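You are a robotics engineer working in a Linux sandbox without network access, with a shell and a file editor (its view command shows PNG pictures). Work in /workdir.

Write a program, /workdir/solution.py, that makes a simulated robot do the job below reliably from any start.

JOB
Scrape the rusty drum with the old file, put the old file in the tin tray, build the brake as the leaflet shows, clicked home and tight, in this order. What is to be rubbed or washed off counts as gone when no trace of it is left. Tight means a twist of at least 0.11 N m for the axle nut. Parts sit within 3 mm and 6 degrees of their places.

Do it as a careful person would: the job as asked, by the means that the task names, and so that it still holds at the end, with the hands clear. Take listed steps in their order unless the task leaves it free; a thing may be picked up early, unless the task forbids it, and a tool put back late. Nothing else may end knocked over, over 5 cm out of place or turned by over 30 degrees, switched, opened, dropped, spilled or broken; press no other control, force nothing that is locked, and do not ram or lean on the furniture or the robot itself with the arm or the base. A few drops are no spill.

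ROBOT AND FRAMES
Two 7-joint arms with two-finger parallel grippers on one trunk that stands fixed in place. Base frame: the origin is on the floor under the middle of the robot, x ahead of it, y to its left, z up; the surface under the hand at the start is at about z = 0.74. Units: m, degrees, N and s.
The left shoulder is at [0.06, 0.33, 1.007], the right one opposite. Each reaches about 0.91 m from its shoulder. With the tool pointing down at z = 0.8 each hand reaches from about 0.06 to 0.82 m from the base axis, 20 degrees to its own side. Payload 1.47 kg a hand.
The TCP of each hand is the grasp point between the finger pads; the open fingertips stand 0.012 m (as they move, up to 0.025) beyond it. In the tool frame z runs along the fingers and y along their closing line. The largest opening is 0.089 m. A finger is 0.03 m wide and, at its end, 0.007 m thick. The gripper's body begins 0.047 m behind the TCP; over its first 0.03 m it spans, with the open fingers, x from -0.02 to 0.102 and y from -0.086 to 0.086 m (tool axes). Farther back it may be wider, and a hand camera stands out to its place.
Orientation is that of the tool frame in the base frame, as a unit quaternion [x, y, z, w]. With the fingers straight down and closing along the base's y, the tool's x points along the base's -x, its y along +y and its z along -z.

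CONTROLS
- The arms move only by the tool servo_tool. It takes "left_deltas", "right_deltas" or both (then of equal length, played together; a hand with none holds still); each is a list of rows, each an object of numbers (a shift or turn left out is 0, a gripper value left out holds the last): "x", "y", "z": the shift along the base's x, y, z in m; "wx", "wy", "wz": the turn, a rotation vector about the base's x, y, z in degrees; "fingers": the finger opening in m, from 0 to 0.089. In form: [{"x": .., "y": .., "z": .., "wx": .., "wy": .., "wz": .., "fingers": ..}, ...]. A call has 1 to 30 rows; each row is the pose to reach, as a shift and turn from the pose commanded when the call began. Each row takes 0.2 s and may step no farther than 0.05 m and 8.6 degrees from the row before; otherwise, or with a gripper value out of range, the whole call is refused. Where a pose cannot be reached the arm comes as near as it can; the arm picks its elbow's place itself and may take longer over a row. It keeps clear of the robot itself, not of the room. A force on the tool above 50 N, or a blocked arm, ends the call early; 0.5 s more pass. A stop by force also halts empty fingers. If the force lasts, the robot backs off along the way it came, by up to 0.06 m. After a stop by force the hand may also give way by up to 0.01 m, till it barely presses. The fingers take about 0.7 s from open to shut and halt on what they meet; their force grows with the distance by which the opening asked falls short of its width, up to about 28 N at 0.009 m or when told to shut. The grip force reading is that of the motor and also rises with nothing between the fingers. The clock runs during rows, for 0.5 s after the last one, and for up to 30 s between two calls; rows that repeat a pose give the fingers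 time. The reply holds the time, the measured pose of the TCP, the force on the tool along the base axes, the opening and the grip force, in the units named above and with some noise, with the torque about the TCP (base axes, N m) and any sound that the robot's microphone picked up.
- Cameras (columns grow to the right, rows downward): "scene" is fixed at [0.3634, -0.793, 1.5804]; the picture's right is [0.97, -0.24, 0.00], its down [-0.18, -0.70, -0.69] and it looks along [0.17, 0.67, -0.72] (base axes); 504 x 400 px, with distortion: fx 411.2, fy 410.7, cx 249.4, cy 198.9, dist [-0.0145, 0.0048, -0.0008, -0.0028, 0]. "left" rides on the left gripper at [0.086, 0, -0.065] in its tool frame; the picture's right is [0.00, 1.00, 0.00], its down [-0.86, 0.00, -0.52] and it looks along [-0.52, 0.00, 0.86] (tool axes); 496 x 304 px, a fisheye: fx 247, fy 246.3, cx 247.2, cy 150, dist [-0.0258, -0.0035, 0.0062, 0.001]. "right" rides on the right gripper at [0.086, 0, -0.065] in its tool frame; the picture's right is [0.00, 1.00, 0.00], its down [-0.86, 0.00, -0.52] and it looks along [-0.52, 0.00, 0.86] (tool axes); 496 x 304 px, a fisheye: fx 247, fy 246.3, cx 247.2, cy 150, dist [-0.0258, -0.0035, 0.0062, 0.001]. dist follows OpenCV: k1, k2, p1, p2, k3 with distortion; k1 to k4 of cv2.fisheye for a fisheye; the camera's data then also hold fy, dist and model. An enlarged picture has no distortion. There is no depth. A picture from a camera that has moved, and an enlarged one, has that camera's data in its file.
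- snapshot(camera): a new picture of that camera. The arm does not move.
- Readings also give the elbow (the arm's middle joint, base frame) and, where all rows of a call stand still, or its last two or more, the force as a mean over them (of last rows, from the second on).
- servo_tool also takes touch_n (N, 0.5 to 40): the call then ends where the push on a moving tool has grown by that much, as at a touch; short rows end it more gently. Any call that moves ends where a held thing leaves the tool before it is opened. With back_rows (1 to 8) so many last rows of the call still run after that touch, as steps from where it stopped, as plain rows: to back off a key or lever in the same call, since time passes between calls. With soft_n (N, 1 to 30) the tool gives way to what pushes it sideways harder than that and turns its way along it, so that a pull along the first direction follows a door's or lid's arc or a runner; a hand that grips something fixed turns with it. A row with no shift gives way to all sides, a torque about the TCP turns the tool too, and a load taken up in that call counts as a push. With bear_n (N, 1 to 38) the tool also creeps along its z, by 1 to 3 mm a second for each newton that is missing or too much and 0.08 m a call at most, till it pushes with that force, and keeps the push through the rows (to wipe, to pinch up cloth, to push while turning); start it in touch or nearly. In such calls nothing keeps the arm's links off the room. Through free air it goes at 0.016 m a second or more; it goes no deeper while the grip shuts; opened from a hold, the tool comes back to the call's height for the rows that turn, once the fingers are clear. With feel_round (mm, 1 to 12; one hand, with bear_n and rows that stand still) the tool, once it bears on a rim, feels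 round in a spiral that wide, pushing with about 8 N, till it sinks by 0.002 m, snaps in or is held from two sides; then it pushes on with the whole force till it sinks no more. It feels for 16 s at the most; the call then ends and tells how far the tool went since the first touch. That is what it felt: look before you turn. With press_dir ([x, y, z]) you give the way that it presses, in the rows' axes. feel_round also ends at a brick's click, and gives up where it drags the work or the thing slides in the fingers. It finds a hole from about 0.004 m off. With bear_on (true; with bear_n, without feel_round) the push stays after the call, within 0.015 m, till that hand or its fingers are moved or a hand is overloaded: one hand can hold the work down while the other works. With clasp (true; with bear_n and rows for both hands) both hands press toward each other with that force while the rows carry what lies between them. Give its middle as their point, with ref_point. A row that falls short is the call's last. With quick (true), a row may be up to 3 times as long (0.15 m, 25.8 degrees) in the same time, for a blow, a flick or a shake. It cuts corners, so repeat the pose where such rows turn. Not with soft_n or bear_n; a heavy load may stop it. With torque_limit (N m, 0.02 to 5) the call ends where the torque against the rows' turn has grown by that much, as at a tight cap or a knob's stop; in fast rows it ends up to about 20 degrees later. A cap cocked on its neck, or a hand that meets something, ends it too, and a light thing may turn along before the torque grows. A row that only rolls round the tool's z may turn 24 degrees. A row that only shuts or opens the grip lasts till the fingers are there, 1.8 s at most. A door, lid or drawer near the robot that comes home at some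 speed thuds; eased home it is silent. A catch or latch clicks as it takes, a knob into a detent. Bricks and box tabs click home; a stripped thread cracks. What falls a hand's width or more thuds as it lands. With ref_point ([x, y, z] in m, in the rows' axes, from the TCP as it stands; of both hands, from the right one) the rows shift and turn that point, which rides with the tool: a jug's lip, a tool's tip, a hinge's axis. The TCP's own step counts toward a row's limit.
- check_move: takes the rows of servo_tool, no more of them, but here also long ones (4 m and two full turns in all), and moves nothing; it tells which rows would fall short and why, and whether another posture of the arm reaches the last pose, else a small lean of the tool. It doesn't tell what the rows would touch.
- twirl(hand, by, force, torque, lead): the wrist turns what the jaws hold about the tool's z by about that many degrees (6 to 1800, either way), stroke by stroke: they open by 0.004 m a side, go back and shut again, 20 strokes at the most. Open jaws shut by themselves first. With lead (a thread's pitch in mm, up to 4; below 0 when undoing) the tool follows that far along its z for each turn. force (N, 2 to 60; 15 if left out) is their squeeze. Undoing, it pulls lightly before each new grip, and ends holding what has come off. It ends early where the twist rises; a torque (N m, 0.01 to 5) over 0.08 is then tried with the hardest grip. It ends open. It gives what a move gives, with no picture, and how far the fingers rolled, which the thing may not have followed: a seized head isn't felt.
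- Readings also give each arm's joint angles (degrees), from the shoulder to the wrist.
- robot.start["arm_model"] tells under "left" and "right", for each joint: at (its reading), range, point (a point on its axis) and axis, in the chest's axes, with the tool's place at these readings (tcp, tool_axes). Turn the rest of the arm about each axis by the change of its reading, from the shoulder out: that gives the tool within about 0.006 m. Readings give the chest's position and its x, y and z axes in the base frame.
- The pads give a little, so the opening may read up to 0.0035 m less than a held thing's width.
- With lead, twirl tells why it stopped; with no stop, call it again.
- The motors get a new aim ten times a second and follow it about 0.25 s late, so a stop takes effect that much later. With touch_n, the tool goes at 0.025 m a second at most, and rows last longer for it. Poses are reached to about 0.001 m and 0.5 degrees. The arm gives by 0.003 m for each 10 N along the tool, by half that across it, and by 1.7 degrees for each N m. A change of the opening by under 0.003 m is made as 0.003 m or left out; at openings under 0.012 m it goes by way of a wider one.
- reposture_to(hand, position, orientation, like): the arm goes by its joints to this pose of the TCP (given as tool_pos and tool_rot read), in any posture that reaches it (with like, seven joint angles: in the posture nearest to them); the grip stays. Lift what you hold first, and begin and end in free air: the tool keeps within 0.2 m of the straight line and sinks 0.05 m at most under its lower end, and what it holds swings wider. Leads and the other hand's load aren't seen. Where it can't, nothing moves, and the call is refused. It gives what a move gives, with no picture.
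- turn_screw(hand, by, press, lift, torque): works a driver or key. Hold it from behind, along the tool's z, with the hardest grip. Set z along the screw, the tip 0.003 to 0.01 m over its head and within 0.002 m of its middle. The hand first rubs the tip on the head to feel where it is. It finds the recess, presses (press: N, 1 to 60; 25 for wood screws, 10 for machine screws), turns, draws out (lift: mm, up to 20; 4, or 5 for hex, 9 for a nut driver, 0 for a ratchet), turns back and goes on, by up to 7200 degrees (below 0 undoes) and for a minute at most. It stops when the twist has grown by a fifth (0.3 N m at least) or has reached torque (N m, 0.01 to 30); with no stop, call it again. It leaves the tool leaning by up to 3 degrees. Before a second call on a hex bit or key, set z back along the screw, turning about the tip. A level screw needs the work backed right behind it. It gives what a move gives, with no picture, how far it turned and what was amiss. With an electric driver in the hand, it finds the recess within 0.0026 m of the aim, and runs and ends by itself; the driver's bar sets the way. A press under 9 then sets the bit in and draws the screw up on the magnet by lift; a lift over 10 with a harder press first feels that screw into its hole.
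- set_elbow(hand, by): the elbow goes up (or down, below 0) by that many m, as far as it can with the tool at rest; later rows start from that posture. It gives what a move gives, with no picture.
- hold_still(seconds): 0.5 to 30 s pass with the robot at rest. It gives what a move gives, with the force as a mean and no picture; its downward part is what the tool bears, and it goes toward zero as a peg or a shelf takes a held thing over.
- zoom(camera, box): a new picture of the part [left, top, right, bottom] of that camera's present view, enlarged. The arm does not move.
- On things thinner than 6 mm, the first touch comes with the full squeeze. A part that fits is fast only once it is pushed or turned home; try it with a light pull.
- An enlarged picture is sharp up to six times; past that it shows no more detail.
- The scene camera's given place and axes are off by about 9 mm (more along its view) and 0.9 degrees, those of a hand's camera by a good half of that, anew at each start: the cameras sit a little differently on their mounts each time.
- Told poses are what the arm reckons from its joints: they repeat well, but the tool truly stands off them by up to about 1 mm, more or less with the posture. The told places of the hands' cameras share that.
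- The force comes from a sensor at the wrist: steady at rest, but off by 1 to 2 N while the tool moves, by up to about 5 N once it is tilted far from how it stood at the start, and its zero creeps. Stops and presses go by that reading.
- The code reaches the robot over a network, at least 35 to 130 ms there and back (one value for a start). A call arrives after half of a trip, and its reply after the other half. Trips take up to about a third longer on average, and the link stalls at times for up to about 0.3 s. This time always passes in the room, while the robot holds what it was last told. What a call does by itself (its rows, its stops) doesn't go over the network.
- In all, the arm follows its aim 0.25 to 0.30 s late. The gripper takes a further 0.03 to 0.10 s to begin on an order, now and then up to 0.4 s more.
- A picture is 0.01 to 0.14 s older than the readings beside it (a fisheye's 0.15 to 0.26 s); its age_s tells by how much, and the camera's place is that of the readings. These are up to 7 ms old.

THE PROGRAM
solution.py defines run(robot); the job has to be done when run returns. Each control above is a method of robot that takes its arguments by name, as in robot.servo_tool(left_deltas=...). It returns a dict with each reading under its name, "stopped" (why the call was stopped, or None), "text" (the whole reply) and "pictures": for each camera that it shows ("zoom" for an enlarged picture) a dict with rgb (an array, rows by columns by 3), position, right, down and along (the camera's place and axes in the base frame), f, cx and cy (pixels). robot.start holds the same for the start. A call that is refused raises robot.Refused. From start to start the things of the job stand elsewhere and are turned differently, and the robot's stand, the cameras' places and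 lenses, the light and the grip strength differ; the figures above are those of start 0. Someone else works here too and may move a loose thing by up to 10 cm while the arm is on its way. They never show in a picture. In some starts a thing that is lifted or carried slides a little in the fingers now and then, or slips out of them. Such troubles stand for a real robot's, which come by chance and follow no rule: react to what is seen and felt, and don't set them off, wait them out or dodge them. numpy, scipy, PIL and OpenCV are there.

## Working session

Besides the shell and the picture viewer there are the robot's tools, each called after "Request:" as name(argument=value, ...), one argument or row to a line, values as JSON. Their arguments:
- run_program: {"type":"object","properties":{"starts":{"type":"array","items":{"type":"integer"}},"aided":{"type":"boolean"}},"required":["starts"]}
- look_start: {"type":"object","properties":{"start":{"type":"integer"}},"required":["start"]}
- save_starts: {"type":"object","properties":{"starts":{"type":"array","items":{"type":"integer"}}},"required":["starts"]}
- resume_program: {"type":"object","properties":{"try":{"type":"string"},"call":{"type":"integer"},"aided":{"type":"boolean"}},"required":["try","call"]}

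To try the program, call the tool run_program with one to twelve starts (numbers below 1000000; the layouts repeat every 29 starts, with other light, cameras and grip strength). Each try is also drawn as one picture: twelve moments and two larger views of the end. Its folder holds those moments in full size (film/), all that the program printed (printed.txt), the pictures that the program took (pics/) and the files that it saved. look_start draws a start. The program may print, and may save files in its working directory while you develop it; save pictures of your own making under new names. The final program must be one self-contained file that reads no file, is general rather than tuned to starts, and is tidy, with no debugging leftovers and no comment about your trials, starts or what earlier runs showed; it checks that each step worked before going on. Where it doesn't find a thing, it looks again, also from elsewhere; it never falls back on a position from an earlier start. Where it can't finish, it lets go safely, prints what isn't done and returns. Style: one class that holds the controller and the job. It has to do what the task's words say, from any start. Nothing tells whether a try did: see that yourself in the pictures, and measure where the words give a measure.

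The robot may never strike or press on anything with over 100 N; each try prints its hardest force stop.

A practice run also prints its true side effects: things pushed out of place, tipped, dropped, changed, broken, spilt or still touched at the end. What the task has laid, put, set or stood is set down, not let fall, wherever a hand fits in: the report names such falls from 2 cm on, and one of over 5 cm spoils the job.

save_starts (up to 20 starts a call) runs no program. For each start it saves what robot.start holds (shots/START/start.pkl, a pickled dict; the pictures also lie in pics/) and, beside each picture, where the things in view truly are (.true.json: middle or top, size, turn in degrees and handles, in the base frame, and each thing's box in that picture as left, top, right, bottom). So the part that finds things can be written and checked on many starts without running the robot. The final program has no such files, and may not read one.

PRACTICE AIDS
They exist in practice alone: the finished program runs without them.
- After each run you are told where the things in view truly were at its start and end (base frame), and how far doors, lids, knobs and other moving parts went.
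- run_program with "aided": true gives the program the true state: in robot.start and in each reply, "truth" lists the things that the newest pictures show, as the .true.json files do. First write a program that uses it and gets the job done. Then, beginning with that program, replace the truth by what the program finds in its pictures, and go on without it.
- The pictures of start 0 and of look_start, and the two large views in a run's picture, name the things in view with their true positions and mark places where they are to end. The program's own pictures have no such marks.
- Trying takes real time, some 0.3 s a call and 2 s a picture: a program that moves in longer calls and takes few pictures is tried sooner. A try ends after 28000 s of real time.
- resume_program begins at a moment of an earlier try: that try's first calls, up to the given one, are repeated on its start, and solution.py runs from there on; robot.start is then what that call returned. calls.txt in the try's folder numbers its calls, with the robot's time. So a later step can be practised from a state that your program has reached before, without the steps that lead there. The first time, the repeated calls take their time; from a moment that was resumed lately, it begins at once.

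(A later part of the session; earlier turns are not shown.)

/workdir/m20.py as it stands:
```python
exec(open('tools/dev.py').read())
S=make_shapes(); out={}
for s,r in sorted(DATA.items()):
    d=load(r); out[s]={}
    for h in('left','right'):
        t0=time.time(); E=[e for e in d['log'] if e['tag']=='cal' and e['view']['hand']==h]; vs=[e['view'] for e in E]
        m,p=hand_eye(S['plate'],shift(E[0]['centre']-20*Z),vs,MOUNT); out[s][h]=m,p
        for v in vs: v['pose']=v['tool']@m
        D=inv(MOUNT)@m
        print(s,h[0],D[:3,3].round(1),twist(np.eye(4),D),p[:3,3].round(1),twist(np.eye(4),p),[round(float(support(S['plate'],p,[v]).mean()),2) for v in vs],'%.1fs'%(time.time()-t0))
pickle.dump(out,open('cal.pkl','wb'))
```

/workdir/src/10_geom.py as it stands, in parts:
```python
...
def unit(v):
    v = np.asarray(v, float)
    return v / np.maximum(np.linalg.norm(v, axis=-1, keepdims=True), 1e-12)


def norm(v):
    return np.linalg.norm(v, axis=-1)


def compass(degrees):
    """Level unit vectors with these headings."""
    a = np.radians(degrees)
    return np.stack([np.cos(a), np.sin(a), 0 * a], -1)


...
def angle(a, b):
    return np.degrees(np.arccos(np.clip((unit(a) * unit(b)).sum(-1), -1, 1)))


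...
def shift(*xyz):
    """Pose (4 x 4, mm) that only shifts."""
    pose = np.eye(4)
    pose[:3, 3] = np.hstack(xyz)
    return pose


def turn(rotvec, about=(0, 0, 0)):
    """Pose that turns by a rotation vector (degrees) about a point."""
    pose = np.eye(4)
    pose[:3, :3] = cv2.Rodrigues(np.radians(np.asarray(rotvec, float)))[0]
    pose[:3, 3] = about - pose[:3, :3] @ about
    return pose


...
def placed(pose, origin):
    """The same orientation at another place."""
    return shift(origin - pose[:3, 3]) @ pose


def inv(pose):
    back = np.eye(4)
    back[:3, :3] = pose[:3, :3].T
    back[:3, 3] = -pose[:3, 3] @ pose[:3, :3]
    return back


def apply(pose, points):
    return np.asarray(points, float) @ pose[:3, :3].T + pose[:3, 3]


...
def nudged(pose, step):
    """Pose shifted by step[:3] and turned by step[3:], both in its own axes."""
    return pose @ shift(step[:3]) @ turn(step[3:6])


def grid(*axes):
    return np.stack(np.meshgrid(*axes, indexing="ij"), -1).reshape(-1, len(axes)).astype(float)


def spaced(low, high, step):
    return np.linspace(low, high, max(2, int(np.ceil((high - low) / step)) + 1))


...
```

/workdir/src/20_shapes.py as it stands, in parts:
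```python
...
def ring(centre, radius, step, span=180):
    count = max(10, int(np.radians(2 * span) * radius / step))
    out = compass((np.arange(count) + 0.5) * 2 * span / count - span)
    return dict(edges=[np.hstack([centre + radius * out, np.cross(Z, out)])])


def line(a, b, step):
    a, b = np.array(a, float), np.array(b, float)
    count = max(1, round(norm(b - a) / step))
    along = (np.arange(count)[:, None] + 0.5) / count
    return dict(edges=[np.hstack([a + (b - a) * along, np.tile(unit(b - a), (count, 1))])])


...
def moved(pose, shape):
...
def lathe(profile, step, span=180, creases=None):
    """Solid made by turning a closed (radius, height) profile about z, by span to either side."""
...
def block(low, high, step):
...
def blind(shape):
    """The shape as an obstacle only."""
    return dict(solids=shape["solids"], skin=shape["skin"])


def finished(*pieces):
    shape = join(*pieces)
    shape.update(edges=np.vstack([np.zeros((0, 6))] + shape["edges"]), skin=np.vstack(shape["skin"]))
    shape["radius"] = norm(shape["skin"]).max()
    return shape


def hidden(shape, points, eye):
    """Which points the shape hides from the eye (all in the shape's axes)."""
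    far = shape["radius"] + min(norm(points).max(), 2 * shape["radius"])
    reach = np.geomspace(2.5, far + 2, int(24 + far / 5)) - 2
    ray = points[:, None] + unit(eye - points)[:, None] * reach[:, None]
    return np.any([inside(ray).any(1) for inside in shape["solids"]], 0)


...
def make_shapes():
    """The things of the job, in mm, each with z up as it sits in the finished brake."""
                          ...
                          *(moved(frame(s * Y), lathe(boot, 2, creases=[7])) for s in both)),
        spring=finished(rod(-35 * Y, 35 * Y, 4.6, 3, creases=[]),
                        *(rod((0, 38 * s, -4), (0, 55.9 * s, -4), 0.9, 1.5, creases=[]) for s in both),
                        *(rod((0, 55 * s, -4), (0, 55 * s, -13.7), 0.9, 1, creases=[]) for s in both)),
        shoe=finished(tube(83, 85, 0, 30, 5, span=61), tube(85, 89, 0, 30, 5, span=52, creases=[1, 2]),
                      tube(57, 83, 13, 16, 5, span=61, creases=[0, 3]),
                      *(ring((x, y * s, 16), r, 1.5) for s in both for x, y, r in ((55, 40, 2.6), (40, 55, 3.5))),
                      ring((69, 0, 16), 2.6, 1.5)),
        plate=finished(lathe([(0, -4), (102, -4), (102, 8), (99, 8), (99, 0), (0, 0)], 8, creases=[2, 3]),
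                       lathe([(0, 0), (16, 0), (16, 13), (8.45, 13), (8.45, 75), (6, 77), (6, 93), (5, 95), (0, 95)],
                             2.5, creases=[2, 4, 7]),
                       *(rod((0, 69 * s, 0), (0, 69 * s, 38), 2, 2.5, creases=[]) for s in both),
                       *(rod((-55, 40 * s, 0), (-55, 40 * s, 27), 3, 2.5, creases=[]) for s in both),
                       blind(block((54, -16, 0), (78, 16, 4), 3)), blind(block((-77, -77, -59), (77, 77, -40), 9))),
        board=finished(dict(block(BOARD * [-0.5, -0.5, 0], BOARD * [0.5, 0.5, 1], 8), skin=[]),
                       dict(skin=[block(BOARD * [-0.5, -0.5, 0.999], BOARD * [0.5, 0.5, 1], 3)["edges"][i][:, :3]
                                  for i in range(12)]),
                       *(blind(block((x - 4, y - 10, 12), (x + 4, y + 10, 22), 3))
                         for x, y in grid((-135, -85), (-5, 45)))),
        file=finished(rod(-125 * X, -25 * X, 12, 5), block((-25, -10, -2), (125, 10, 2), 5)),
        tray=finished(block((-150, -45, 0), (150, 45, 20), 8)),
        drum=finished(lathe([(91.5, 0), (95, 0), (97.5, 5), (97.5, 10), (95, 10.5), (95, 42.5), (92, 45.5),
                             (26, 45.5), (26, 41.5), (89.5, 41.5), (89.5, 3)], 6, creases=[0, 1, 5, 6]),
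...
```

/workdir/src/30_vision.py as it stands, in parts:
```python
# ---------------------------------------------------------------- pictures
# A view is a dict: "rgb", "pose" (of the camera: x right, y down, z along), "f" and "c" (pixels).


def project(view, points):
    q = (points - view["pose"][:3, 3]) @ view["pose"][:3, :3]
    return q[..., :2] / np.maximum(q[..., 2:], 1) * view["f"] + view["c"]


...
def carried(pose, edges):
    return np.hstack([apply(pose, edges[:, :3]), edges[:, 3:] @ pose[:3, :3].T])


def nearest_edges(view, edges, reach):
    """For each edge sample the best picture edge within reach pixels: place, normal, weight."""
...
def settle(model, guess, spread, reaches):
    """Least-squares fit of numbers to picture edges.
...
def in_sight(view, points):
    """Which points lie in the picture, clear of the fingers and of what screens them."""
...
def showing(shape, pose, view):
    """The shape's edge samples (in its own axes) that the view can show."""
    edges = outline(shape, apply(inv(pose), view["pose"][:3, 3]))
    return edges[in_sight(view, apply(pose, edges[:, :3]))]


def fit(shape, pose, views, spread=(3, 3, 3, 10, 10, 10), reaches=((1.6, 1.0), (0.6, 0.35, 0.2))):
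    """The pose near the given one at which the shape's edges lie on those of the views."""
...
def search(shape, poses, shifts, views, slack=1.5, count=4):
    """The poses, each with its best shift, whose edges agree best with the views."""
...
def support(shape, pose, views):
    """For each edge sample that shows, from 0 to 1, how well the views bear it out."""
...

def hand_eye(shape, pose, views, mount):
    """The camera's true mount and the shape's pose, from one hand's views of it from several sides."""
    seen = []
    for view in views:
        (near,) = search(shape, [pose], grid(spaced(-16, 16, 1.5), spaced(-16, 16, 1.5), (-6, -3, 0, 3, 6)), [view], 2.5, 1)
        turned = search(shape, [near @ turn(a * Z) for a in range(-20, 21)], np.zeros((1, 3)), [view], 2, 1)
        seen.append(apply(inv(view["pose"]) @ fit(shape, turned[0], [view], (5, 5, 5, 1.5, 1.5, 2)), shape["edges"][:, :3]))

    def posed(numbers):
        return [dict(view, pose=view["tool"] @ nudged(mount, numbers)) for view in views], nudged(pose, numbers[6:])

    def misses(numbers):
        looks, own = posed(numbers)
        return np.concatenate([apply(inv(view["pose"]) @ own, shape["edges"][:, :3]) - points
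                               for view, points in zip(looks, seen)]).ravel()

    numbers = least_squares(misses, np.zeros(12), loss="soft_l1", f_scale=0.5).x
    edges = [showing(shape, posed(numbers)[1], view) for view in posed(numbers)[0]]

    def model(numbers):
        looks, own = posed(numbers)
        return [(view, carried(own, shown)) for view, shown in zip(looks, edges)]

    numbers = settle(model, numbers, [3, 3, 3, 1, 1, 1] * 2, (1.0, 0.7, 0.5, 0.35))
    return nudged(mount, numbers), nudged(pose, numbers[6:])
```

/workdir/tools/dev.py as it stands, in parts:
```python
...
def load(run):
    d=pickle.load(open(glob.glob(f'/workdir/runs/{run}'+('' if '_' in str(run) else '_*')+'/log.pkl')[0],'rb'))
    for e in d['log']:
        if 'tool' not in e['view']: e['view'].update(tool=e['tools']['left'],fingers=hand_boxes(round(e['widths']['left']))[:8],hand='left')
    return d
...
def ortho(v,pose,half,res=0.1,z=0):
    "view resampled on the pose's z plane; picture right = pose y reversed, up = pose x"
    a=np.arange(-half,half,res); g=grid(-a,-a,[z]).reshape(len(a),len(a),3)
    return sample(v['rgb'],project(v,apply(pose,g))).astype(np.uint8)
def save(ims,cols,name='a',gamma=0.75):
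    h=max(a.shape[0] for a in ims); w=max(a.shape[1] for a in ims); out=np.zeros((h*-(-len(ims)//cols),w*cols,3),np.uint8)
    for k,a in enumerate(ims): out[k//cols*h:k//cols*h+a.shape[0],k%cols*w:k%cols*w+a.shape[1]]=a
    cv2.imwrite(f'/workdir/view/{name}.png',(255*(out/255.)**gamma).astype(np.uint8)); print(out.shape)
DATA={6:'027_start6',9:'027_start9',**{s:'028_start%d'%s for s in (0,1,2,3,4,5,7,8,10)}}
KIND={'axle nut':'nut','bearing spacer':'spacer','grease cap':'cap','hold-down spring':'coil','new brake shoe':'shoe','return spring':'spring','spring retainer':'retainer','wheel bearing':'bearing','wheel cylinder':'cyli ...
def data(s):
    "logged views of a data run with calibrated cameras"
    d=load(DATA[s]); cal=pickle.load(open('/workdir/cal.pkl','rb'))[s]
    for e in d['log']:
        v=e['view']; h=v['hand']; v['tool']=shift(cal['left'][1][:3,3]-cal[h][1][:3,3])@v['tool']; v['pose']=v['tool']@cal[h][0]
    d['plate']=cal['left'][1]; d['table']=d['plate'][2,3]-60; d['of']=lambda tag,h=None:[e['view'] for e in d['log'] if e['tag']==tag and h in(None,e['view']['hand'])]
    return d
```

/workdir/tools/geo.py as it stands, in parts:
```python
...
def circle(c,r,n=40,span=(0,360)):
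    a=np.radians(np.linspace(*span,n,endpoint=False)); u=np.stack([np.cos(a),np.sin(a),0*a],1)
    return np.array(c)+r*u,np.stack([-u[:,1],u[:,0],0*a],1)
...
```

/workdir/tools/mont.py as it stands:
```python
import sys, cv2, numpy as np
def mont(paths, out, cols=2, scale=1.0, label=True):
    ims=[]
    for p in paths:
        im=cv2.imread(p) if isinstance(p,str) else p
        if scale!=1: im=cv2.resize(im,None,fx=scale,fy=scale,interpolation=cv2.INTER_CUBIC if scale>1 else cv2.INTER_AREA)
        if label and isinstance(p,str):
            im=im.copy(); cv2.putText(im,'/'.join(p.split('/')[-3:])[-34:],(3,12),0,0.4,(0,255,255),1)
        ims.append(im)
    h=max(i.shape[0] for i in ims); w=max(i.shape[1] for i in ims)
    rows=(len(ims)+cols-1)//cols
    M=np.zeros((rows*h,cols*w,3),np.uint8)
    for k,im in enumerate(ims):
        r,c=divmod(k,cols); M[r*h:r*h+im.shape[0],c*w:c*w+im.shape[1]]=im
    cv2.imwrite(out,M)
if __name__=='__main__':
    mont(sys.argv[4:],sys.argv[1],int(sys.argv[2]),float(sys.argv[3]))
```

View /workdir/view/a.png

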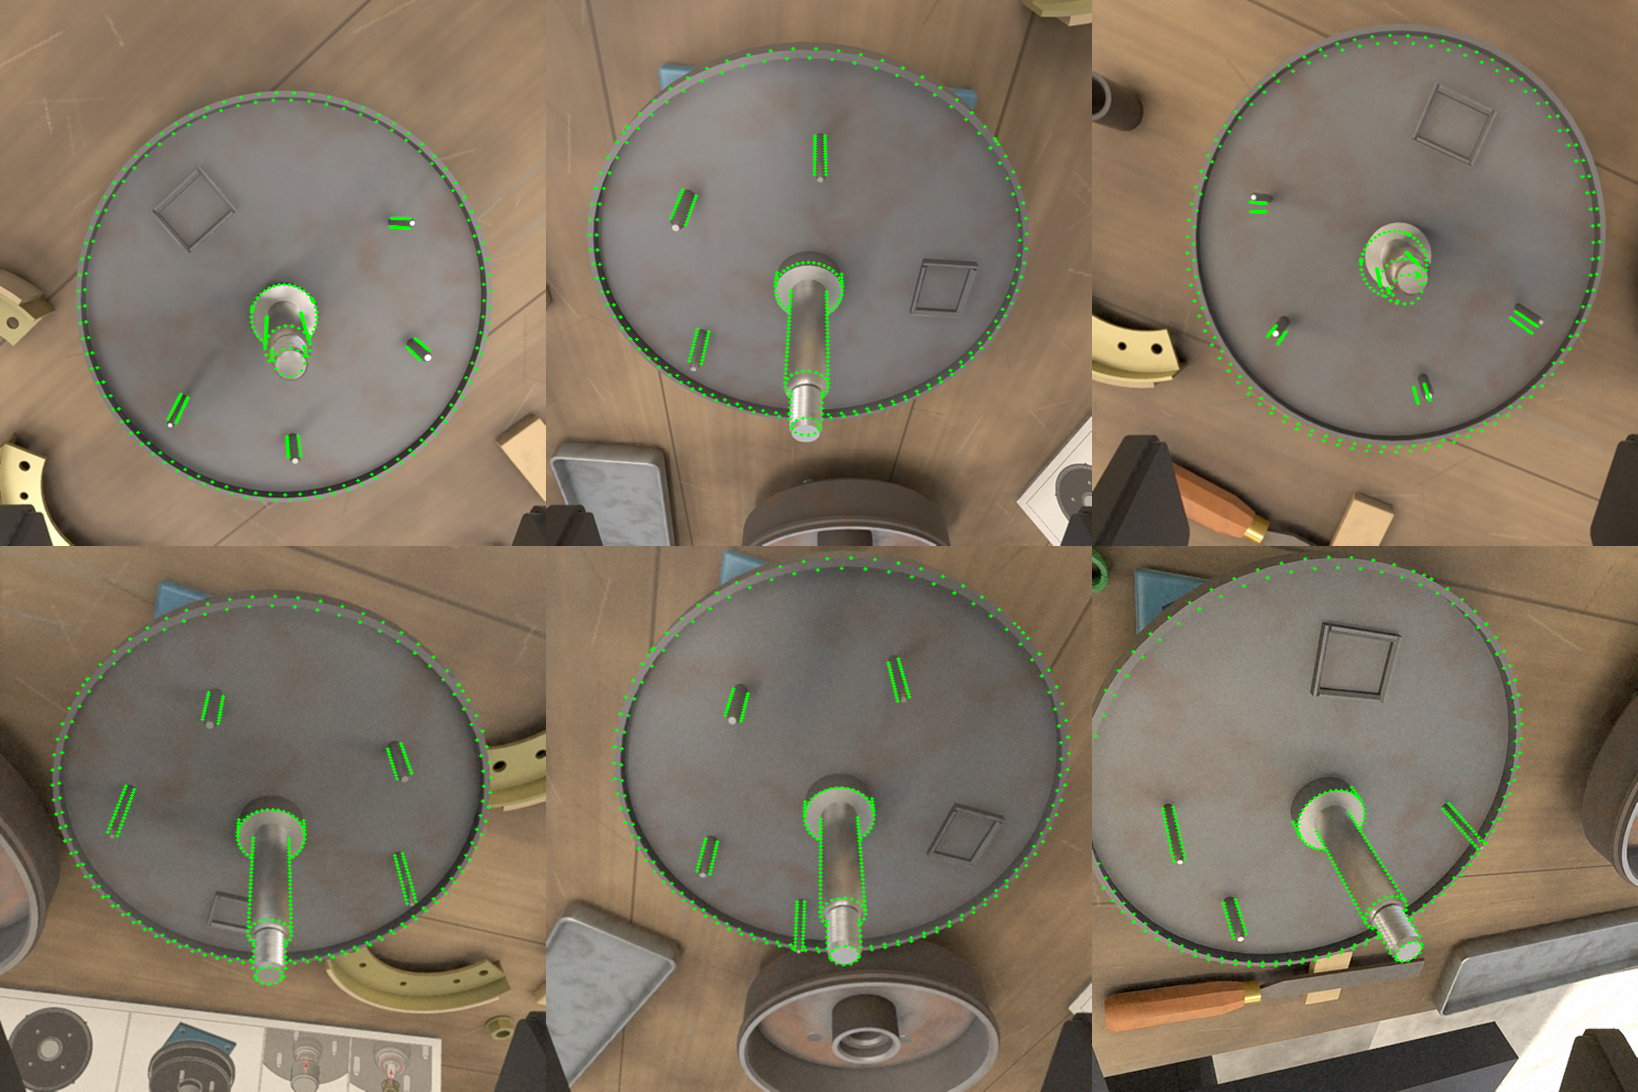

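```bash
cd /workdir; cat > m22.py <<'EOF'
exec(open('tools/dev.py').read())
S=make_shapes(); V=[]
for s in (0,1,2,3,4,5,6,7,8):
    d=load(DATA[s]); cal=pickle.load(open('cal.pkl','rb'))[s]
    for e in d['log']:
        if e['tag']=='cal':
            v=e['view']; m,p=cal[v['hand']]; v['pose']=v['tool']@m; V.append((v,shift(p[:3,3])))
def feature(name,edges,dirs,reach=(1.2,0.8,0.5,0.35)):
    shown=[]
    for v,p in V:
        ok=~hidden(S['plate'],edges[:,:3]+0.3*Z,apply(inv(p),v['pose'][:3,3]))&in_sight(v,apply(p,edges[:,:3]))
        if ok.sum()>3: shown.append((v,p,ok))
    def model(n):
        e=edges.copy(); e[:,:3]+=sum(k*w for k,w in zip(n,dirs)); return [(v,carried(p,e[ok])) for v,p,ok in shown]
    n=settle(model,np.zeros(len(dirs)),[3]*len(dirs),reach); w=np.mean([nearest_edges(v,e,1.5)[2].mean() for v,e in model(n)]); print(name,n.round(2),'w %.2f'%w,flush=True)
for name,c,r in [('rim out',(0,0,8),102),('rim in',(0,0,8),99),('rim foot',(0,0,0),99),('rim low',(0,0,-4),102),('collar',(0,0,13),16),('collar foot',(0,0,0),16),('sp foot',(0,0,13),8.45),('shoulder',(0,0,75),8.45),('neck',(0,0,77),6),('top',(0,0,95),5),('pinA',(0,69,38),1.6),('pinB',(0,-69,38),1.6),('ancA',(-55,40,27),2),('ancB',(-55,-40,27),2)]:
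    e=ring(np.array(c,float),r,max(r/8,0.8))['edges'][0]; out=unit(e[:,:3]-c); feature('%s r%g z%g: dr dz dx dy'%(name,r,c[2]),e,[out,Z,X,Y])
for name,a,b,w in [('x0 out',(53,-13,3),(53,13,3),X),('x0 in',(55.5,-12,3),(55.5,12,3),X),('x1 in',(76.5,-12,3),(76.5,12,3),X),('x1 out',(79,-13,3),(79,13,3),X),('y out',(55,15.7,3),(77,15.7,3),Y),('y in',(56,13.5,3),(76,13.5,3),Y),('-y out',(55,-15.7,3),(77,-15.7,3),Y),('-y in',(56,-13.5,3),(76,-13.5,3),Y)]:
    feature(name,line(a,b,2)['edges'][0],[w,Z])
ims=[]
for v,p in V[:64:8]+V[2:64:8]:
    ims.append(ortho(v,p@shift(66,0,0),22,0.2,3)[...,::-1])
save(ims,8,gamma=0.6)
EOF
python3 m22.py
```

```text
rim out r102 z8: dr dz dx dy [-0.09 -0.03 -0.   -0.01] w 0.97
rim in r99 z8: dr dz dx dy [ 0.28 -0.2   0.03 -0.02] w 0.99
rim foot r99 z0: dr dz dx dy [ 0.33  1.01 -0.02 -0.  ] w 0.99
rim low r102 z-4: dr dz dx dy [-0.14  0.98 -0.03 -0.02] w 0.89
collar r16 z13: dr dz dx dy [ 0.03 -0.05 -0.02  0.  ] w 1.00
collar foot r16 z0: dr dz dx dy [-0.1   0.91  0.02 -0.01] w 0.99
sp foot r8.45 z13: dr dz dx dy [-0.14 -0.2  -0.03  0.  ] w 0.92
shoulder r8.45 z75: dr dz dx dy [-0.03 -0.7   0.02  0.06] w 0.79
neck r6 z77: dr dz dx dy [-0.21  0.25 -0.06 -0.03] w 0.99
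top r5 z95: dr dz dx dy [-0.03  0.05  0.01 -0.02] w 0.95
pinA r1.6 z38: dr dz dx dy [-0.75  0.03 -0.08 -0.07] w 0.99
pinB r1.6 z38: dr dz dx dy [-0.71  0.01  0.02  0.07] w 1.00
ancA r2 z27: dr dz dx dy [-0.7   0.82 -0.02 -0.05] w 1.00
ancB r2 z27: dr dz dx dy [-0.69  0.86  0.05 -0.02] w 1.00
x0 out [0.13 1.35] w 0.98Traceback (most recent call last):
  File "/workdir/m22.py", line 19, in <module>
    feature(name,line(a,b,2)['edges'][0],[w,Z])
    ~~~~~~~^^^^^^^^^^^^^^^^^^^^^^^^^^^^^^^^^^^^
  File "/workdir/m22.py", line 15, in feature
    n=settle(model,np.zeros(len(dirs)),[3]*len(dirs),reach); w=np.mean([nearest_edges(v,e,1.5)[2].mean() for v,e in model(n)]); print(name,n.round(2),'w %.2f'%w,flush=True)
  File "SRC", line 344, in settle
  File "SRC", line 341, in misses
ValueError: need at least one array to concatenate
```

View /workdir/view/a.png

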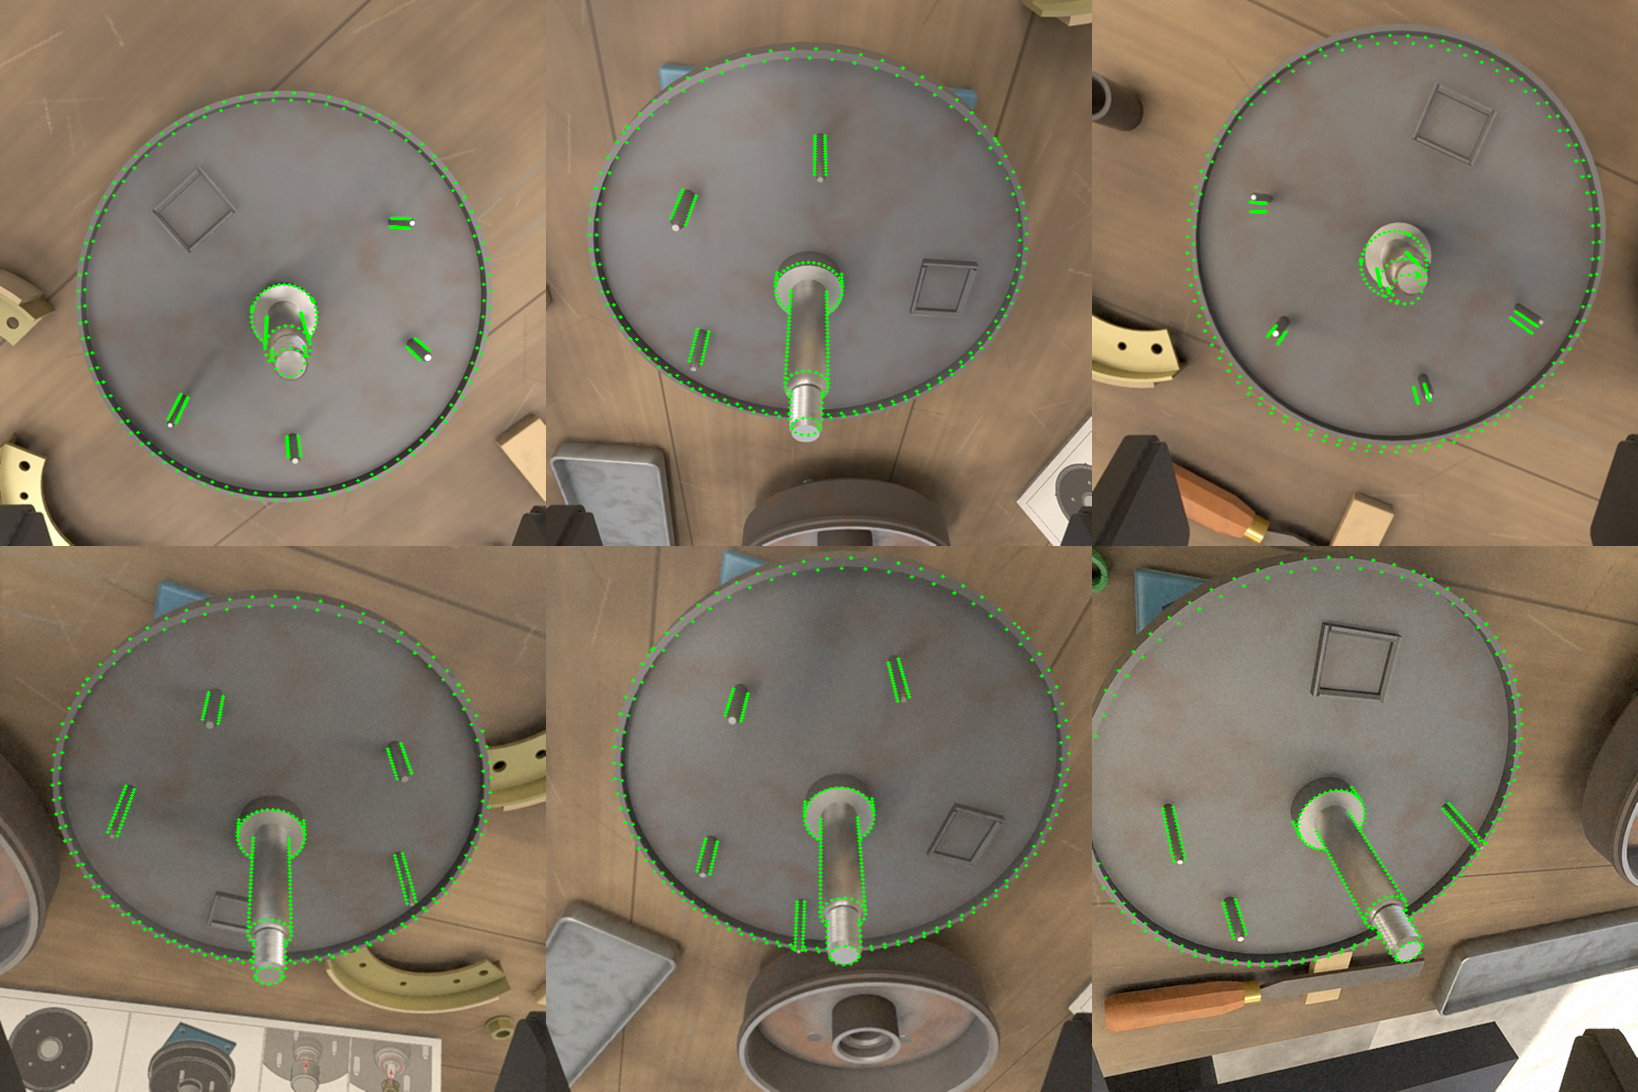

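```bash
cd /workdir; python3 - <<'EOF'
s=open('src/20_shapes.py').read()
a=s.index("        plate=finished("); b=s.index("        board=finished(")
s=s[:a]+'''        plate=finished(lathe([(0, -4), (101.9, -4), (101.9, 7), (99.3, 7), (99.3, 0), (0, 0)], 9, creases=[1, 2, 3, 4]),
                       lathe([(0, 0), (16, 0), (16, 12), (8.4, 12), (8.4, 73.5), (5.9, 76.2), (5.9, 93), (5, 94),
                              (0, 94)], 2.5, creases=[1, 2, 5, 7]),
                       *(moved(shift(x, y * s, 0), lathe([(0, 0), (r, 0), (r, top - 0.6 * r), (0.43 * r, top), (0, top)],
                                                         2.5, creases=[3]))
                         for s in both for x, y, r, top in ((0, 69, 2, 37), (-55, 40, 3, 27))),
                       blind(block((53, -16, 0), (79, 16, 3.5), 3)), blind(block((-77, -77, -59), (77, 77, -40), 9))),
'''+s[b:]
open('src/20_shapes.py','w').write(s)
s=open('src/30_vision.py').read()
a=s.index("def hand_eye")
s=s[:a]+'''def hand_eye(shape, pose, views, mount):
    """The camera's true mount and the shape's pose, from one hand's views of it from several sides."""
    marks = shape["edges"][::4, :3]

    def posed(numbers):
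        return [dict(view, pose=view["tool"] @ nudged(mount, numbers)) for view in views], nudged(pose, numbers[6:])

    def misses(numbers):
        looks, own = posed(numbers)
        off = [apply(inv(view["pose"]) @ own, marks) - points for view, points in zip(looks, seen)]
        return np.r_[np.ravel(off), numbers / MOUNT_SPREAD]

    def model(numbers):
        looks, own = posed(numbers)
        return [(view, carried(own, edges)) for view, edges in zip(looks, shown)]

    numbers = np.zeros(12)
    for span in (30, 12, 6):
        (looks, own), seen = posed(numbers), []
        for view in looks:
            steps = np.linspace(-span, span, 25)
            near = search(shape, [own], grid(steps, steps, 0.6 * steps[::4]), [view], 1 + span / 8, 1)[0]
            near = search(shape, [near @ turn(a * Z) for a in steps], grid(*[(-1, 0, 1)] * 3), [view], 1.5, 1)[0]
            seen.append(apply(inv(view["pose"]) @ fit(shape, near, [view], (5, 5, 5, 1, 1, 2)), marks))
        numbers = least_squares(misses, numbers, loss="soft_l1", f_scale=0.3).x
    looks, own = posed(numbers)
    shown = [showing(shape, own, view) for view in looks]
    numbers = settle(model, numbers, MOUNT_SPREAD, (1.0, 0.7, 0.5, 0.35))
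    return nudged(mount, numbers), nudged(pose, numbers[6:])
'''
s=s.replace('"f" and "c" (pixels).\n','"f" and "c" (pixels).\n\nMOUNT_SPREAD = np.array([4, 4, 6, 0.6, 0.6, 0.6, 20, 20, 10, 0.2, 0.2, 10])\n')
open('src/30_vision.py','w').write(s)
EOF
python3 m20.py
```

```text
0 l [-1.6 -3.4 -2.1] [-0.6644  0.214  -0.0576] [613.9 -60.6 799.6] [-0.1098 -0.0038  0.727 ] [0.88, 0.89, 0.77, 0.86] 5.4s
0 r [2.3 4.  3.6] [-0.2205  0.0808  0.1955] [613.1 -60.3 800.1] [ 0.0057 -0.0005 -0.01  ] [0.95, 0.93, 0.92, 0.94] 5.3s
1 l [ 2.9  1.4 13.7] [-0.2173 -0.337  -0.1856] [612.4  39.7 799.2] [ 0.0188  0.0675 -0.1527] [0.94, 0.91, 0.86, 0.88] 5.4s
1 r [ 3.2  7.1 -5.9] [-0.2764 -0.1798  0.5224] [612.9  38.6 801.8] [-0.0401  0.0403 -0.4984] [0.88, 0.91, 0.86, 0.94] 5.3s
2 l [ 1.3 -1.2  0.5] [-0.681   0.4819  0.0571] [561.9 -59.6 799.9] [ 0.1362  0.0429 -0.2136] [0.89, 0.82, 0.84, 0.84] 5.2s
2 r [-4.6  1.8 -5.6] [ 0.181  -0.0711 -0.1341] [562.4 -58.9 799.1] [ 0.0322 -0.0026  0.3109] [0.93, 0.94, 0.9, 0.93] 4.9s
3 l [ 5.7 -3.8  8.5] [-0.046   0.249   0.1751] [613.9 -60.4 800.2] [-0.077  -0.1928 -0.4326] [0.91, 0.92, 0.92, 0.88] 5.0s
3 r [-1.6 -2.2  5. ] [-0.7135  0.5021  0.0453] [613.1 -60.1 799.8] [ 0.056  -0.014   0.2268] [0.93, 0.94, 0.68, 0.92] 5.3s
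4 l [-0.2 -1.4 -0.7] [-0.1871  0.224  -0.0158] [513.  -59.5 800. ] [0.0776 0.0454 0.2378] [0.91, 0.9, 0.88, 0.94] 5.2s
4 r [ 1.2 -0.4  8.6] [ 0.1394 -0.319   0.2457] [513.  -60.2 800.3] [-0.0334  0.0005 -0.1307] [0.89, 0.92, 0.85, 0.9] 5.3s
5 l [-1.1  3.1  1. ] [-0.0872  0.3991 -0.0603] [ 613.5 -110.2  799.9] [-0.0904 -0.1088  0.0369] [0.93, 0.9, 0.68, 0.92] 5.3s
5 r [ 4.  -2.7  3. ] [ 0.2526 -0.1762  0.1938] [ 613.1 -110.2  799.2] [-0.0962  0.0004  0.3048] [0.81, 0.87, 0.79, 0.77] 5.2s
6 l [ 5.6 -3.  -5. ] [ 0.117 -0.287 -0.215] [513.2  40.1 799.5] [ 0.0074 -0.0695 -0.3212] [0.9, 0.91, 0.92, 0.85] 5.4s
6 r [ 3.9 -1.6 -3.1] [-0.336  -0.7343  0.3484] [512.9  40.  799.7] [-0.0546 -0.0138 -0.2455] [0.93, 0.91, 0.51, 0.94] 5.3s
7 l [ 4.7  0.8 -5.3] [ 0.3448 -0.082  -0.1708] [562.4  39.1 800.8] [-0.0727  0.0123 -0.2044] [0.95, 0.93, 0.9, 0.94] 5.4s
7 r [-5.1 -0.7 -5.6] [-0.4736 -0.1222  0.6569] [562.4  40.1 800.3] [ 0.0415  0.1638 -0.3554] [0.87, 0.84, 0.83, 0.74] 5.3s
8 l [ 3.  -0.2 -1.1] [-0.5861  0.3279 -0.5324] [612.9 -60.2 800. ] [0.0042 0.015  0.1103] [0.94, 0.93, 0.88, 0.93] 5.2s
8 r [-0.7  2.2  3.1] [-0.505  -0.1346  0.1493] [613.  -60.6 799.4] [-0.0639 -0.0261  0.2408] [0.92, 0.86, 0.87, 0.5] 5.1s
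9 l [-5.6  2.4  1.4] [-0.5142 -0.0008 -0.022 ] [664.2  90.9 799.4] [-0.111  -0.1166  0.3785] [0.95, 0.9, 0.85, 0.94] 5.2s
9 r [-3.4 -2.1 -3.3] [ 0.1446  0.5613 -0.1388] [663.3  89.5 798.9] [-0.0854 -0.0008  0.1065] [0.95, 0.91, 0.92, 0.9] 5.5s
10 l [-2.6 -7.6  6.7] [ 0.0304  0.0932 -0.061 ] [ 562.8 -110.5  800. ] [-0.012  -0.0055 -0.1978] [0.94, 0.92, 0.92, 0.89] 5.2s
10 r [-1.7  0.7 -2.9] [-0.4815  0.9418  0.4405] [ 563.2 -110.7  799.5] [-0.0856 -0.0158  0.0422] [0.95, 0.72, 0.9, 0.92] 5.0s
```

```bash
cd /workdir; cat > m23.py <<'EOF'
exec(open('tools/dev.py').read())
ims=[]
for s,i in ((2,2),(4,3),(5,5),(8,2)):
    d=data(s); v=d['of']('tile','left')[i]
    L=np.log(cv2.GaussianBlur(v['rgb'].astype(np.float32),(0,0),0.8)+6); L-=np.median(L.reshape(-1,3),0)
    a=L[...,0]-L[...,1]; b=(L[...,0]+L[...,1])/2-L[...,2]
    ims+=[v['rgb'][...,::-1]]+[np.repeat(np.clip(128+k*x,0,255)[...,None],3,2).astype(np.uint8) for k,x in((500,a),(300,b))]
ims=[cv2.resize(np.ascontiguousarray(a),None,fx=0.8,fy=0.8,interpolation=cv2.INTER_AREA) for a in ims]
save([ims[3*k+c] for c in range(3) for k in range(4)],4,gamma=1)
EOF
python3 m23.py
```

```text
(1191, 1588, 3)
```

View /workdir/view/a.png

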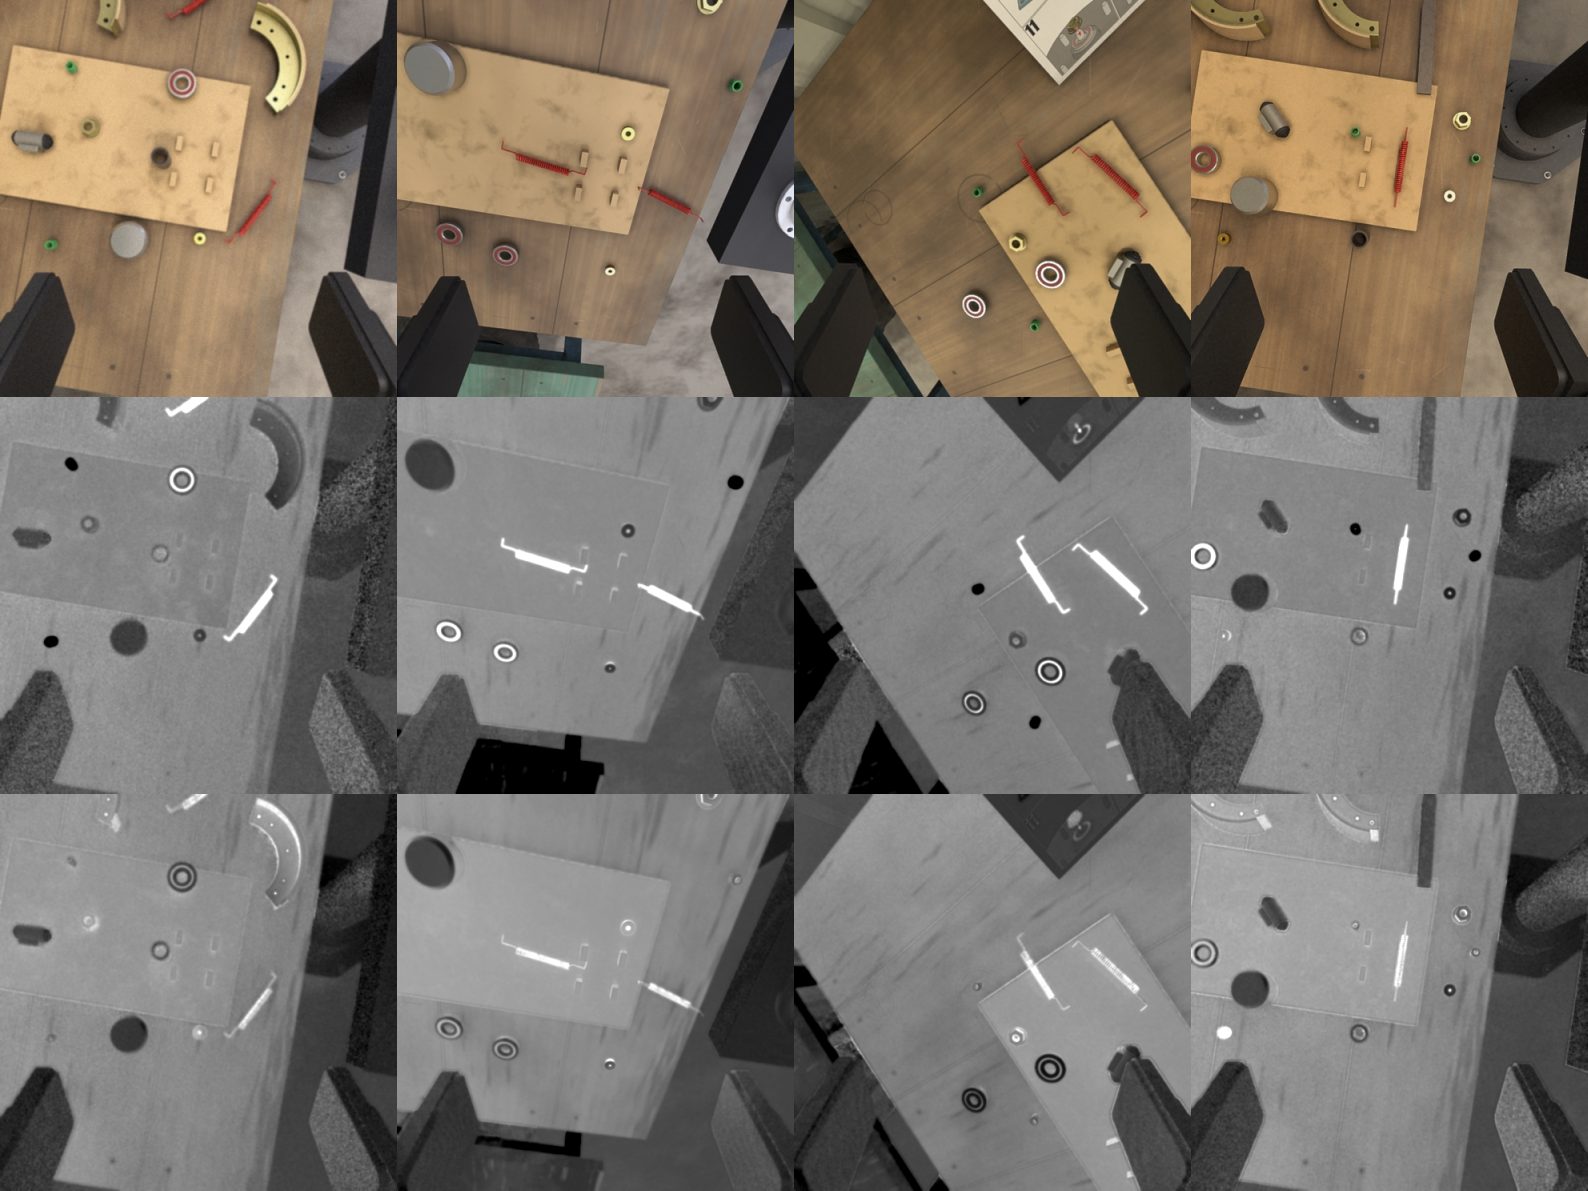

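```bash
cd /workdir; python3 - <<'EOF'
s=open('src/20_shapes.py').read()
s=s.replace('''    shape["radius"] = norm(shape["skin"]).max()
''','''    shape.update(radius=norm(shape["skin"]).max(), middle=shape["skin"].mean(0))
''')
open('src/20_shapes.py','w').write(s)
s=open('src/30_vision.py').read()
s+='''

def attitudes(kind):
    """A coarse set of the ways in which a thing can lie, and how far apart they are in yaw, slope and roll."""
    if kind in ("cylinder", "spring", "shoe", "file", "tray"):
        yaws, steps, slopes, rolls = dict(
            cylinder=(180, (18, 25, 36), (0, 25, -25), range(0, 360, 36)),
            spring=(180, (6, 8, 60), (0, 8, -8), (0, 90, 180, 270)),
            shoe=(360, (8, 8, 14), (0, 8, -8), (0, 14, -14, 90, -90)),
            file=(360, (4, 30, 4), (0,), (0, 4, -4)), tray=(180, (4, 2, 2), (0,), (0,)))[kind]
        angles = grid(np.arange(0, yaws, steps[0]), slopes, rolls)
    else:
        steps, tilts = (20, 20, 20), range(0, 181 if kind in ("cap", "nut") else 91, 18)
        angles = [(yaw, 0, tilt) for tilt in tilts
                  for yaw in np.linspace(0, 360, 1 + int(19 * np.sin(np.radians(tilt))), endpoint=False)]
    return [turn(yaw * Z) @ turn(slope * X) @ turn(roll * Y) for yaw, slope, roll in angles], np.array(steps)


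def merit(shares):
    return (shares - 0.4).sum()


def recognise(kind, shape, centre, views, span=8):
    """The pose of a thing whose middle is within span of the centre, and how well the views bear it out."""
    poses, steps = attitudes(kind)
    slack, middle = np.clip(shape["radius"] / 11, 1.3, 4), shape["middle"]
    reach = spaced(-span, span, 1.3 * slack)
    poses = search(shape, [placed(pose, centre) @ shift(-middle) for pose in poses], grid(reach, reach, reach[1:-1]),
                   views, slack, 5)
    for share in (0.4, 0.15):
        slack, near = max(0.8, 0.6 * slack), grid(*[(-1, 0, 1)] * 3)
        spins = near * share * steps[[1, 2, 0]]
        poses = [search(shape, [pose @ turn(spin, middle) for spin in spins], grid(*[np.arange(-2, 3) * slack] * 3),
                        views, slack, 1)[0] for pose in poses]
    poses = [fit(shape, pose, views) for pose in poses]
    return max(((pose, support(shape, pose, views)) for pose in poses), key=lambda found: merit(found[1]))
'''
open('src/30_vision.py','w').write(s)
EOF
cat > m24.py <<'EOF'
exec(open('tools/dev.py').read())
from multiprocessing import Pool
S=make_shapes()
def one(s):
    d=data(s); E=[e for e in d['log'] if e['tag'] in kinds and 'truth' in e]; out=[]
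    for a,b in zip(E[::2],E[1::2]):
        k=a['tag']; t=a['truth']; c=1000*np.array(t['centre']); t0=time.time(); vs=[a['view'],b['view']]
        if k=='shoe': c=c+10*compass(t['yaw'])
        p,sh=recognise(k,S[k],a['centre']+c-1000*np.array(t['centre']),vs,8)
        sk=S[k]['skin']; mid=apply(p,(sk.min(0)+sk.max(0))/2); tilt=angle(p[:3,2],Z)
        out.append(dict(s=s,k=k,p=p,sup=sh.mean(),off=mid-1000*np.array(t['centre']),tilt=tilt,tt=t['tilt'],t=time.time()-t0,i=d['log'].index(a) if 0 else [id(e) for e in d['log']].index(id(a)),low=apply(p,sk)[:,2].min()-d['table']))
    return out
kinds=sys.argv[1].split(','); starts=[int(a) for a in sys.argv[2].split(',')] if len(sys.argv)>2 else range(11)
cv2.setNumThreads(1)
R=sum(Pool(2).map(one,starts),[]); pickle.dump(R,open('/tmp/rec_%s.pkl'%kinds[0],'wb'))
for k in kinds:
    r=[x for x in R if x['k']==k]; sym=k in('bearing','spacer','coil','retainer','shoe'); f=lambda t:min(t,180-t) if sym else t
    bad=[x for x in r if norm(x['off'])>2.8 or abs(f(x['tilt'])-f(x['tt']))>5]; good=[x for x in r if not any(x is y for y in bad)]
    print('==',k,len(r),'good support %.2f..%.2f'%(min(x['sup'] for x in good),max(x['sup'] for x in good)),'off',np.mean([x['off'] for x in good],0).round(1),np.std([x['off'] for x in good],0).round(1),'tilt err %.1f'%np.std([f(x['tilt'])-f(x['tt']) for x in good]),'t %.1f'%np.mean([x['t'] for x in r]))
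    for x in bad: print('   BAD s%d i%d sup %.2f'%(x['s'],x['i'],x['sup']),x['off'].round(1),'tilt %.0f true %d'%(x['tilt'],x['tt']))
EOF
export OMP_NUM_THREADS=1 OPENBLAS_NUM_THREADS=1; time python3 m24.py bearing,spacer,coil,retainer,nut,cap
```

```text
== bearing 22 good support 0.62..0.80 off [-0.1 -0.  -0.1] [0.5 0.8 0.5] tilt err 0.7 t 1.2
== spacer 11 good support 0.59..0.88 off [-0.2 -0.1 -0.3] [0.4 0.8 0.3] tilt err 1.6 t 0.8
   BAD s0 i38 sup 0.76 [-0.2 -1.7 -0.3] tilt 8 true 0
   BAD s3 i28 sup 0.77 [ 0.4 -2.4 -0.1] tilt 6 true 0
   BAD s6 i34 sup 0.70 [ 1.2  1.7 -0.4] tilt 6 true 0
   BAD s7 i18 sup 0.69 [-2.2 -1.6  1.1] tilt 6 true 0
   BAD s8 i28 sup 0.74 [ 0.3 -1.8 -0.2] tilt 5 true 0
== coil 22 good support 0.59..0.60 off [-0.2  0.2 -0.9] [0.7 0.8 0.8] tilt err 0.4 t 1.2
   BAD s0 i28 sup 0.60 [ 2.6 -4.5 -2.8] tilt 45 true 0
   BAD s0 i40 sup 0.64 [-0.  -0.4 -2. ] tilt 6 true 0
   BAD s1 i16 sup 0.66 [-1.  -0.  -3.2] tilt 8 true 0
   BAD s1 i32 sup 0.63 [ 0.  -1.1 -2.1] tilt 9 true 0
   BAD s2 i32 sup 0.59 [-0.9 -0.2 -2.4] tilt 11 true 0
   BAD s3 i20 sup 0.56 [-1.7 -1.6 -9.6] tilt 4 true 0
   BAD s3 i32 sup 0.63 [1.2 0.6 0.3] tilt 5 true 0
   BAD s4 i14 sup 0.56 [-0.  -0.2 -1.2] tilt 11 true 0
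   BAD s5 i22 sup 0.59 [ 0.4 -0.7 -4. ] tilt 11 true 0
   BAD s6 i20 sup 0.54 [-1.  -0.3 -3.1] tilt 5 true 0
   BAD s6 i22 sup 0.63 [-0.1  0.8 -1.7] tilt 10 true 0
   BAD s7 i20 sup 0.64 [0.6 0.  1. ] tilt 5 true 0
   BAD s7 i34 sup 0.62 [-0.7 -1.2 -1.9] tilt 7 true 0
   BAD s8 i30 sup 0.62 [-0.3 -0.  -2.2] tilt 6 true 0
   BAD s9 i20 sup 0.60 [-0.1  1.5 -3. ] tilt 12 true 0
   BAD s9 i30 sup 0.64 [-0.5  1.3 -2.6] tilt 7 true 0
   BAD s10 i30 sup 0.60 [-0.4 -1.3 -2.9] tilt 26 true 0
   BAD s10 i34 sup 0.62 [ 0.8 -1.8 -3.5] tilt 26 true 0
== retainer 22 good support 0.80..0.97 off [-0.1 -0.   0.1] [0.4 0.6 0.5] tilt err 1.2 t 1.2
   BAD s0 i20 sup 0.83 [ 2.1 -0.6  0.4] tilt 5 true 0
   BAD s0 i26 sup 0.94 [0.6 0.7 0.6] tilt 5 true 0
   BAD s3 i34 sup 0.74 [ 0.4 -0.   0.8] tilt 8 true 0
   BAD s6 i18 sup 0.78 [-0.4  0.2 -0.1] tilt 5 true 180
   BAD s9 i16 sup 0.73 [ 0.   1.9 -0.5] tilt 6 true 180
== nut 11 good support 0.47..0.81 off [0.1 0.1 0.5] [0.7 0.6 0.7] tilt err 1.0 t 2.8
== cap 6 good support 0.58..0.63 off [ 0.1  0.4 -0. ] [0.8 0.9 0.6] tilt err 0.6 t 1.0
   BAD s0 i16 sup 0.46 [ 4.3  0.2 -2.2] tilt 18 true 16
   BAD s2 i34 sup 0.34 [ 1.6 -2.7  2.3] tilt 15 true 0
real	1m8.938s
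user	2m0.740s
sys	0m5.254s
```

```bash
cd /workdir; cat > m25.py <<'EOF'
"m25.py file s:i,s:i ... : overlays of recognised poses"
exec(open('tools/dev.py').read())
S=make_shapes(); R=pickle.load(open('/tmp/rec_%s.pkl'%sys.argv[1],'rb')); ims=[]; D={}
for a in sys.argv[2].split(','):
    s,i=map(int,a.split(':')); x=[x for x in R if x['s']==s and x['i']==i][0]; d=D.setdefault(s,data(s)); k=x['k']
    for e in d['log'][i:i+2]:
        v=e['view']; c=apply(x['p'],S[k]['middle']); r=norm(S[k]['skin']-S[k]['middle']).max()*1.3*v['f']/norm(c-v['pose'][:3,3]); u=project(v,c); sc=130/r
        M=np.array([[sc,0,130-sc*u[0]],[0,sc,130-sc*u[1]]]); im=cv2.warpAffine(np.ascontiguousarray(v['rgb'][...,::-1]),M,(260,260),flags=cv2.INTER_CUBIC)
        for p in project(v,apply(x['p'],showing(S[k],x['p'],v)[:,:3]))*sc+M[:,2]: cv2.circle(im,(int(p[0]*16),int(p[1]*16)),14,(255,0,255),-1,cv2.LINE_AA,4)
        cv2.putText(im,a,(2,12),0,0.4,(0,255,255)); ims.append(im)
save(ims,6,gamma=0.7)
EOF
python3 - <<'EOF'
import pickle
R=pickle.load(open('/tmp/rec_bearing.pkl','rb'))
print([(x['k'],x['s'],x['i'],round(x['sup'],2),x['tt']) for x in R if x['k'] in('nut','cap') or x['tt'] not in (0,)])
EOF
python3 m25.py bearing 0:38,3:28,0:40,1:16,10:30,6:18,6:38,0:20,0:16,2:34,3:34,9:16
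```

```text
[('cap', 0, 16, np.float64(0.46), 16), ('nut', 0, 22, np.float64(0.58), 0), ('nut', 1, 22, np.float64(0.62), 0), ('cap', 1, 28, np.float64(0.58), 0), ('nut', 2, 30, np.float64(0.67), 0), ('cap', 2, 34, np.float64(0.34), 0), ('nut', 3, 14, np.float64(0.72), 0), ('cap', 3, 26, np.float64(0.59), 0), ('nut', 4, 16, np.float64(0.73), 0), ('nut', 5, 24, np.float64(0.49), 0), ('retainer', 6, 18, np.float64(0.78), 180), ('nut', 6, 36, np.float64(0.47), 0), ('retainer', 6, 38, np.float64(0.8), 90), ('cap', 7, 24, np.float64(0.63), 0), ('nut', 7, 30, np.float64(0.81), 36), ('nut', 8, 38, np.float64(0.79), 0), ('retainer', 9, 16, np.float64(0.73), 180), ('cap', 9, 28, np.float64(0.59), 16), ('nut', 9, 34, np.float64(0.69), 0), ('nut', 10, 38, np.float64(0.7), 0)]
(1040, 1560, 3)
```

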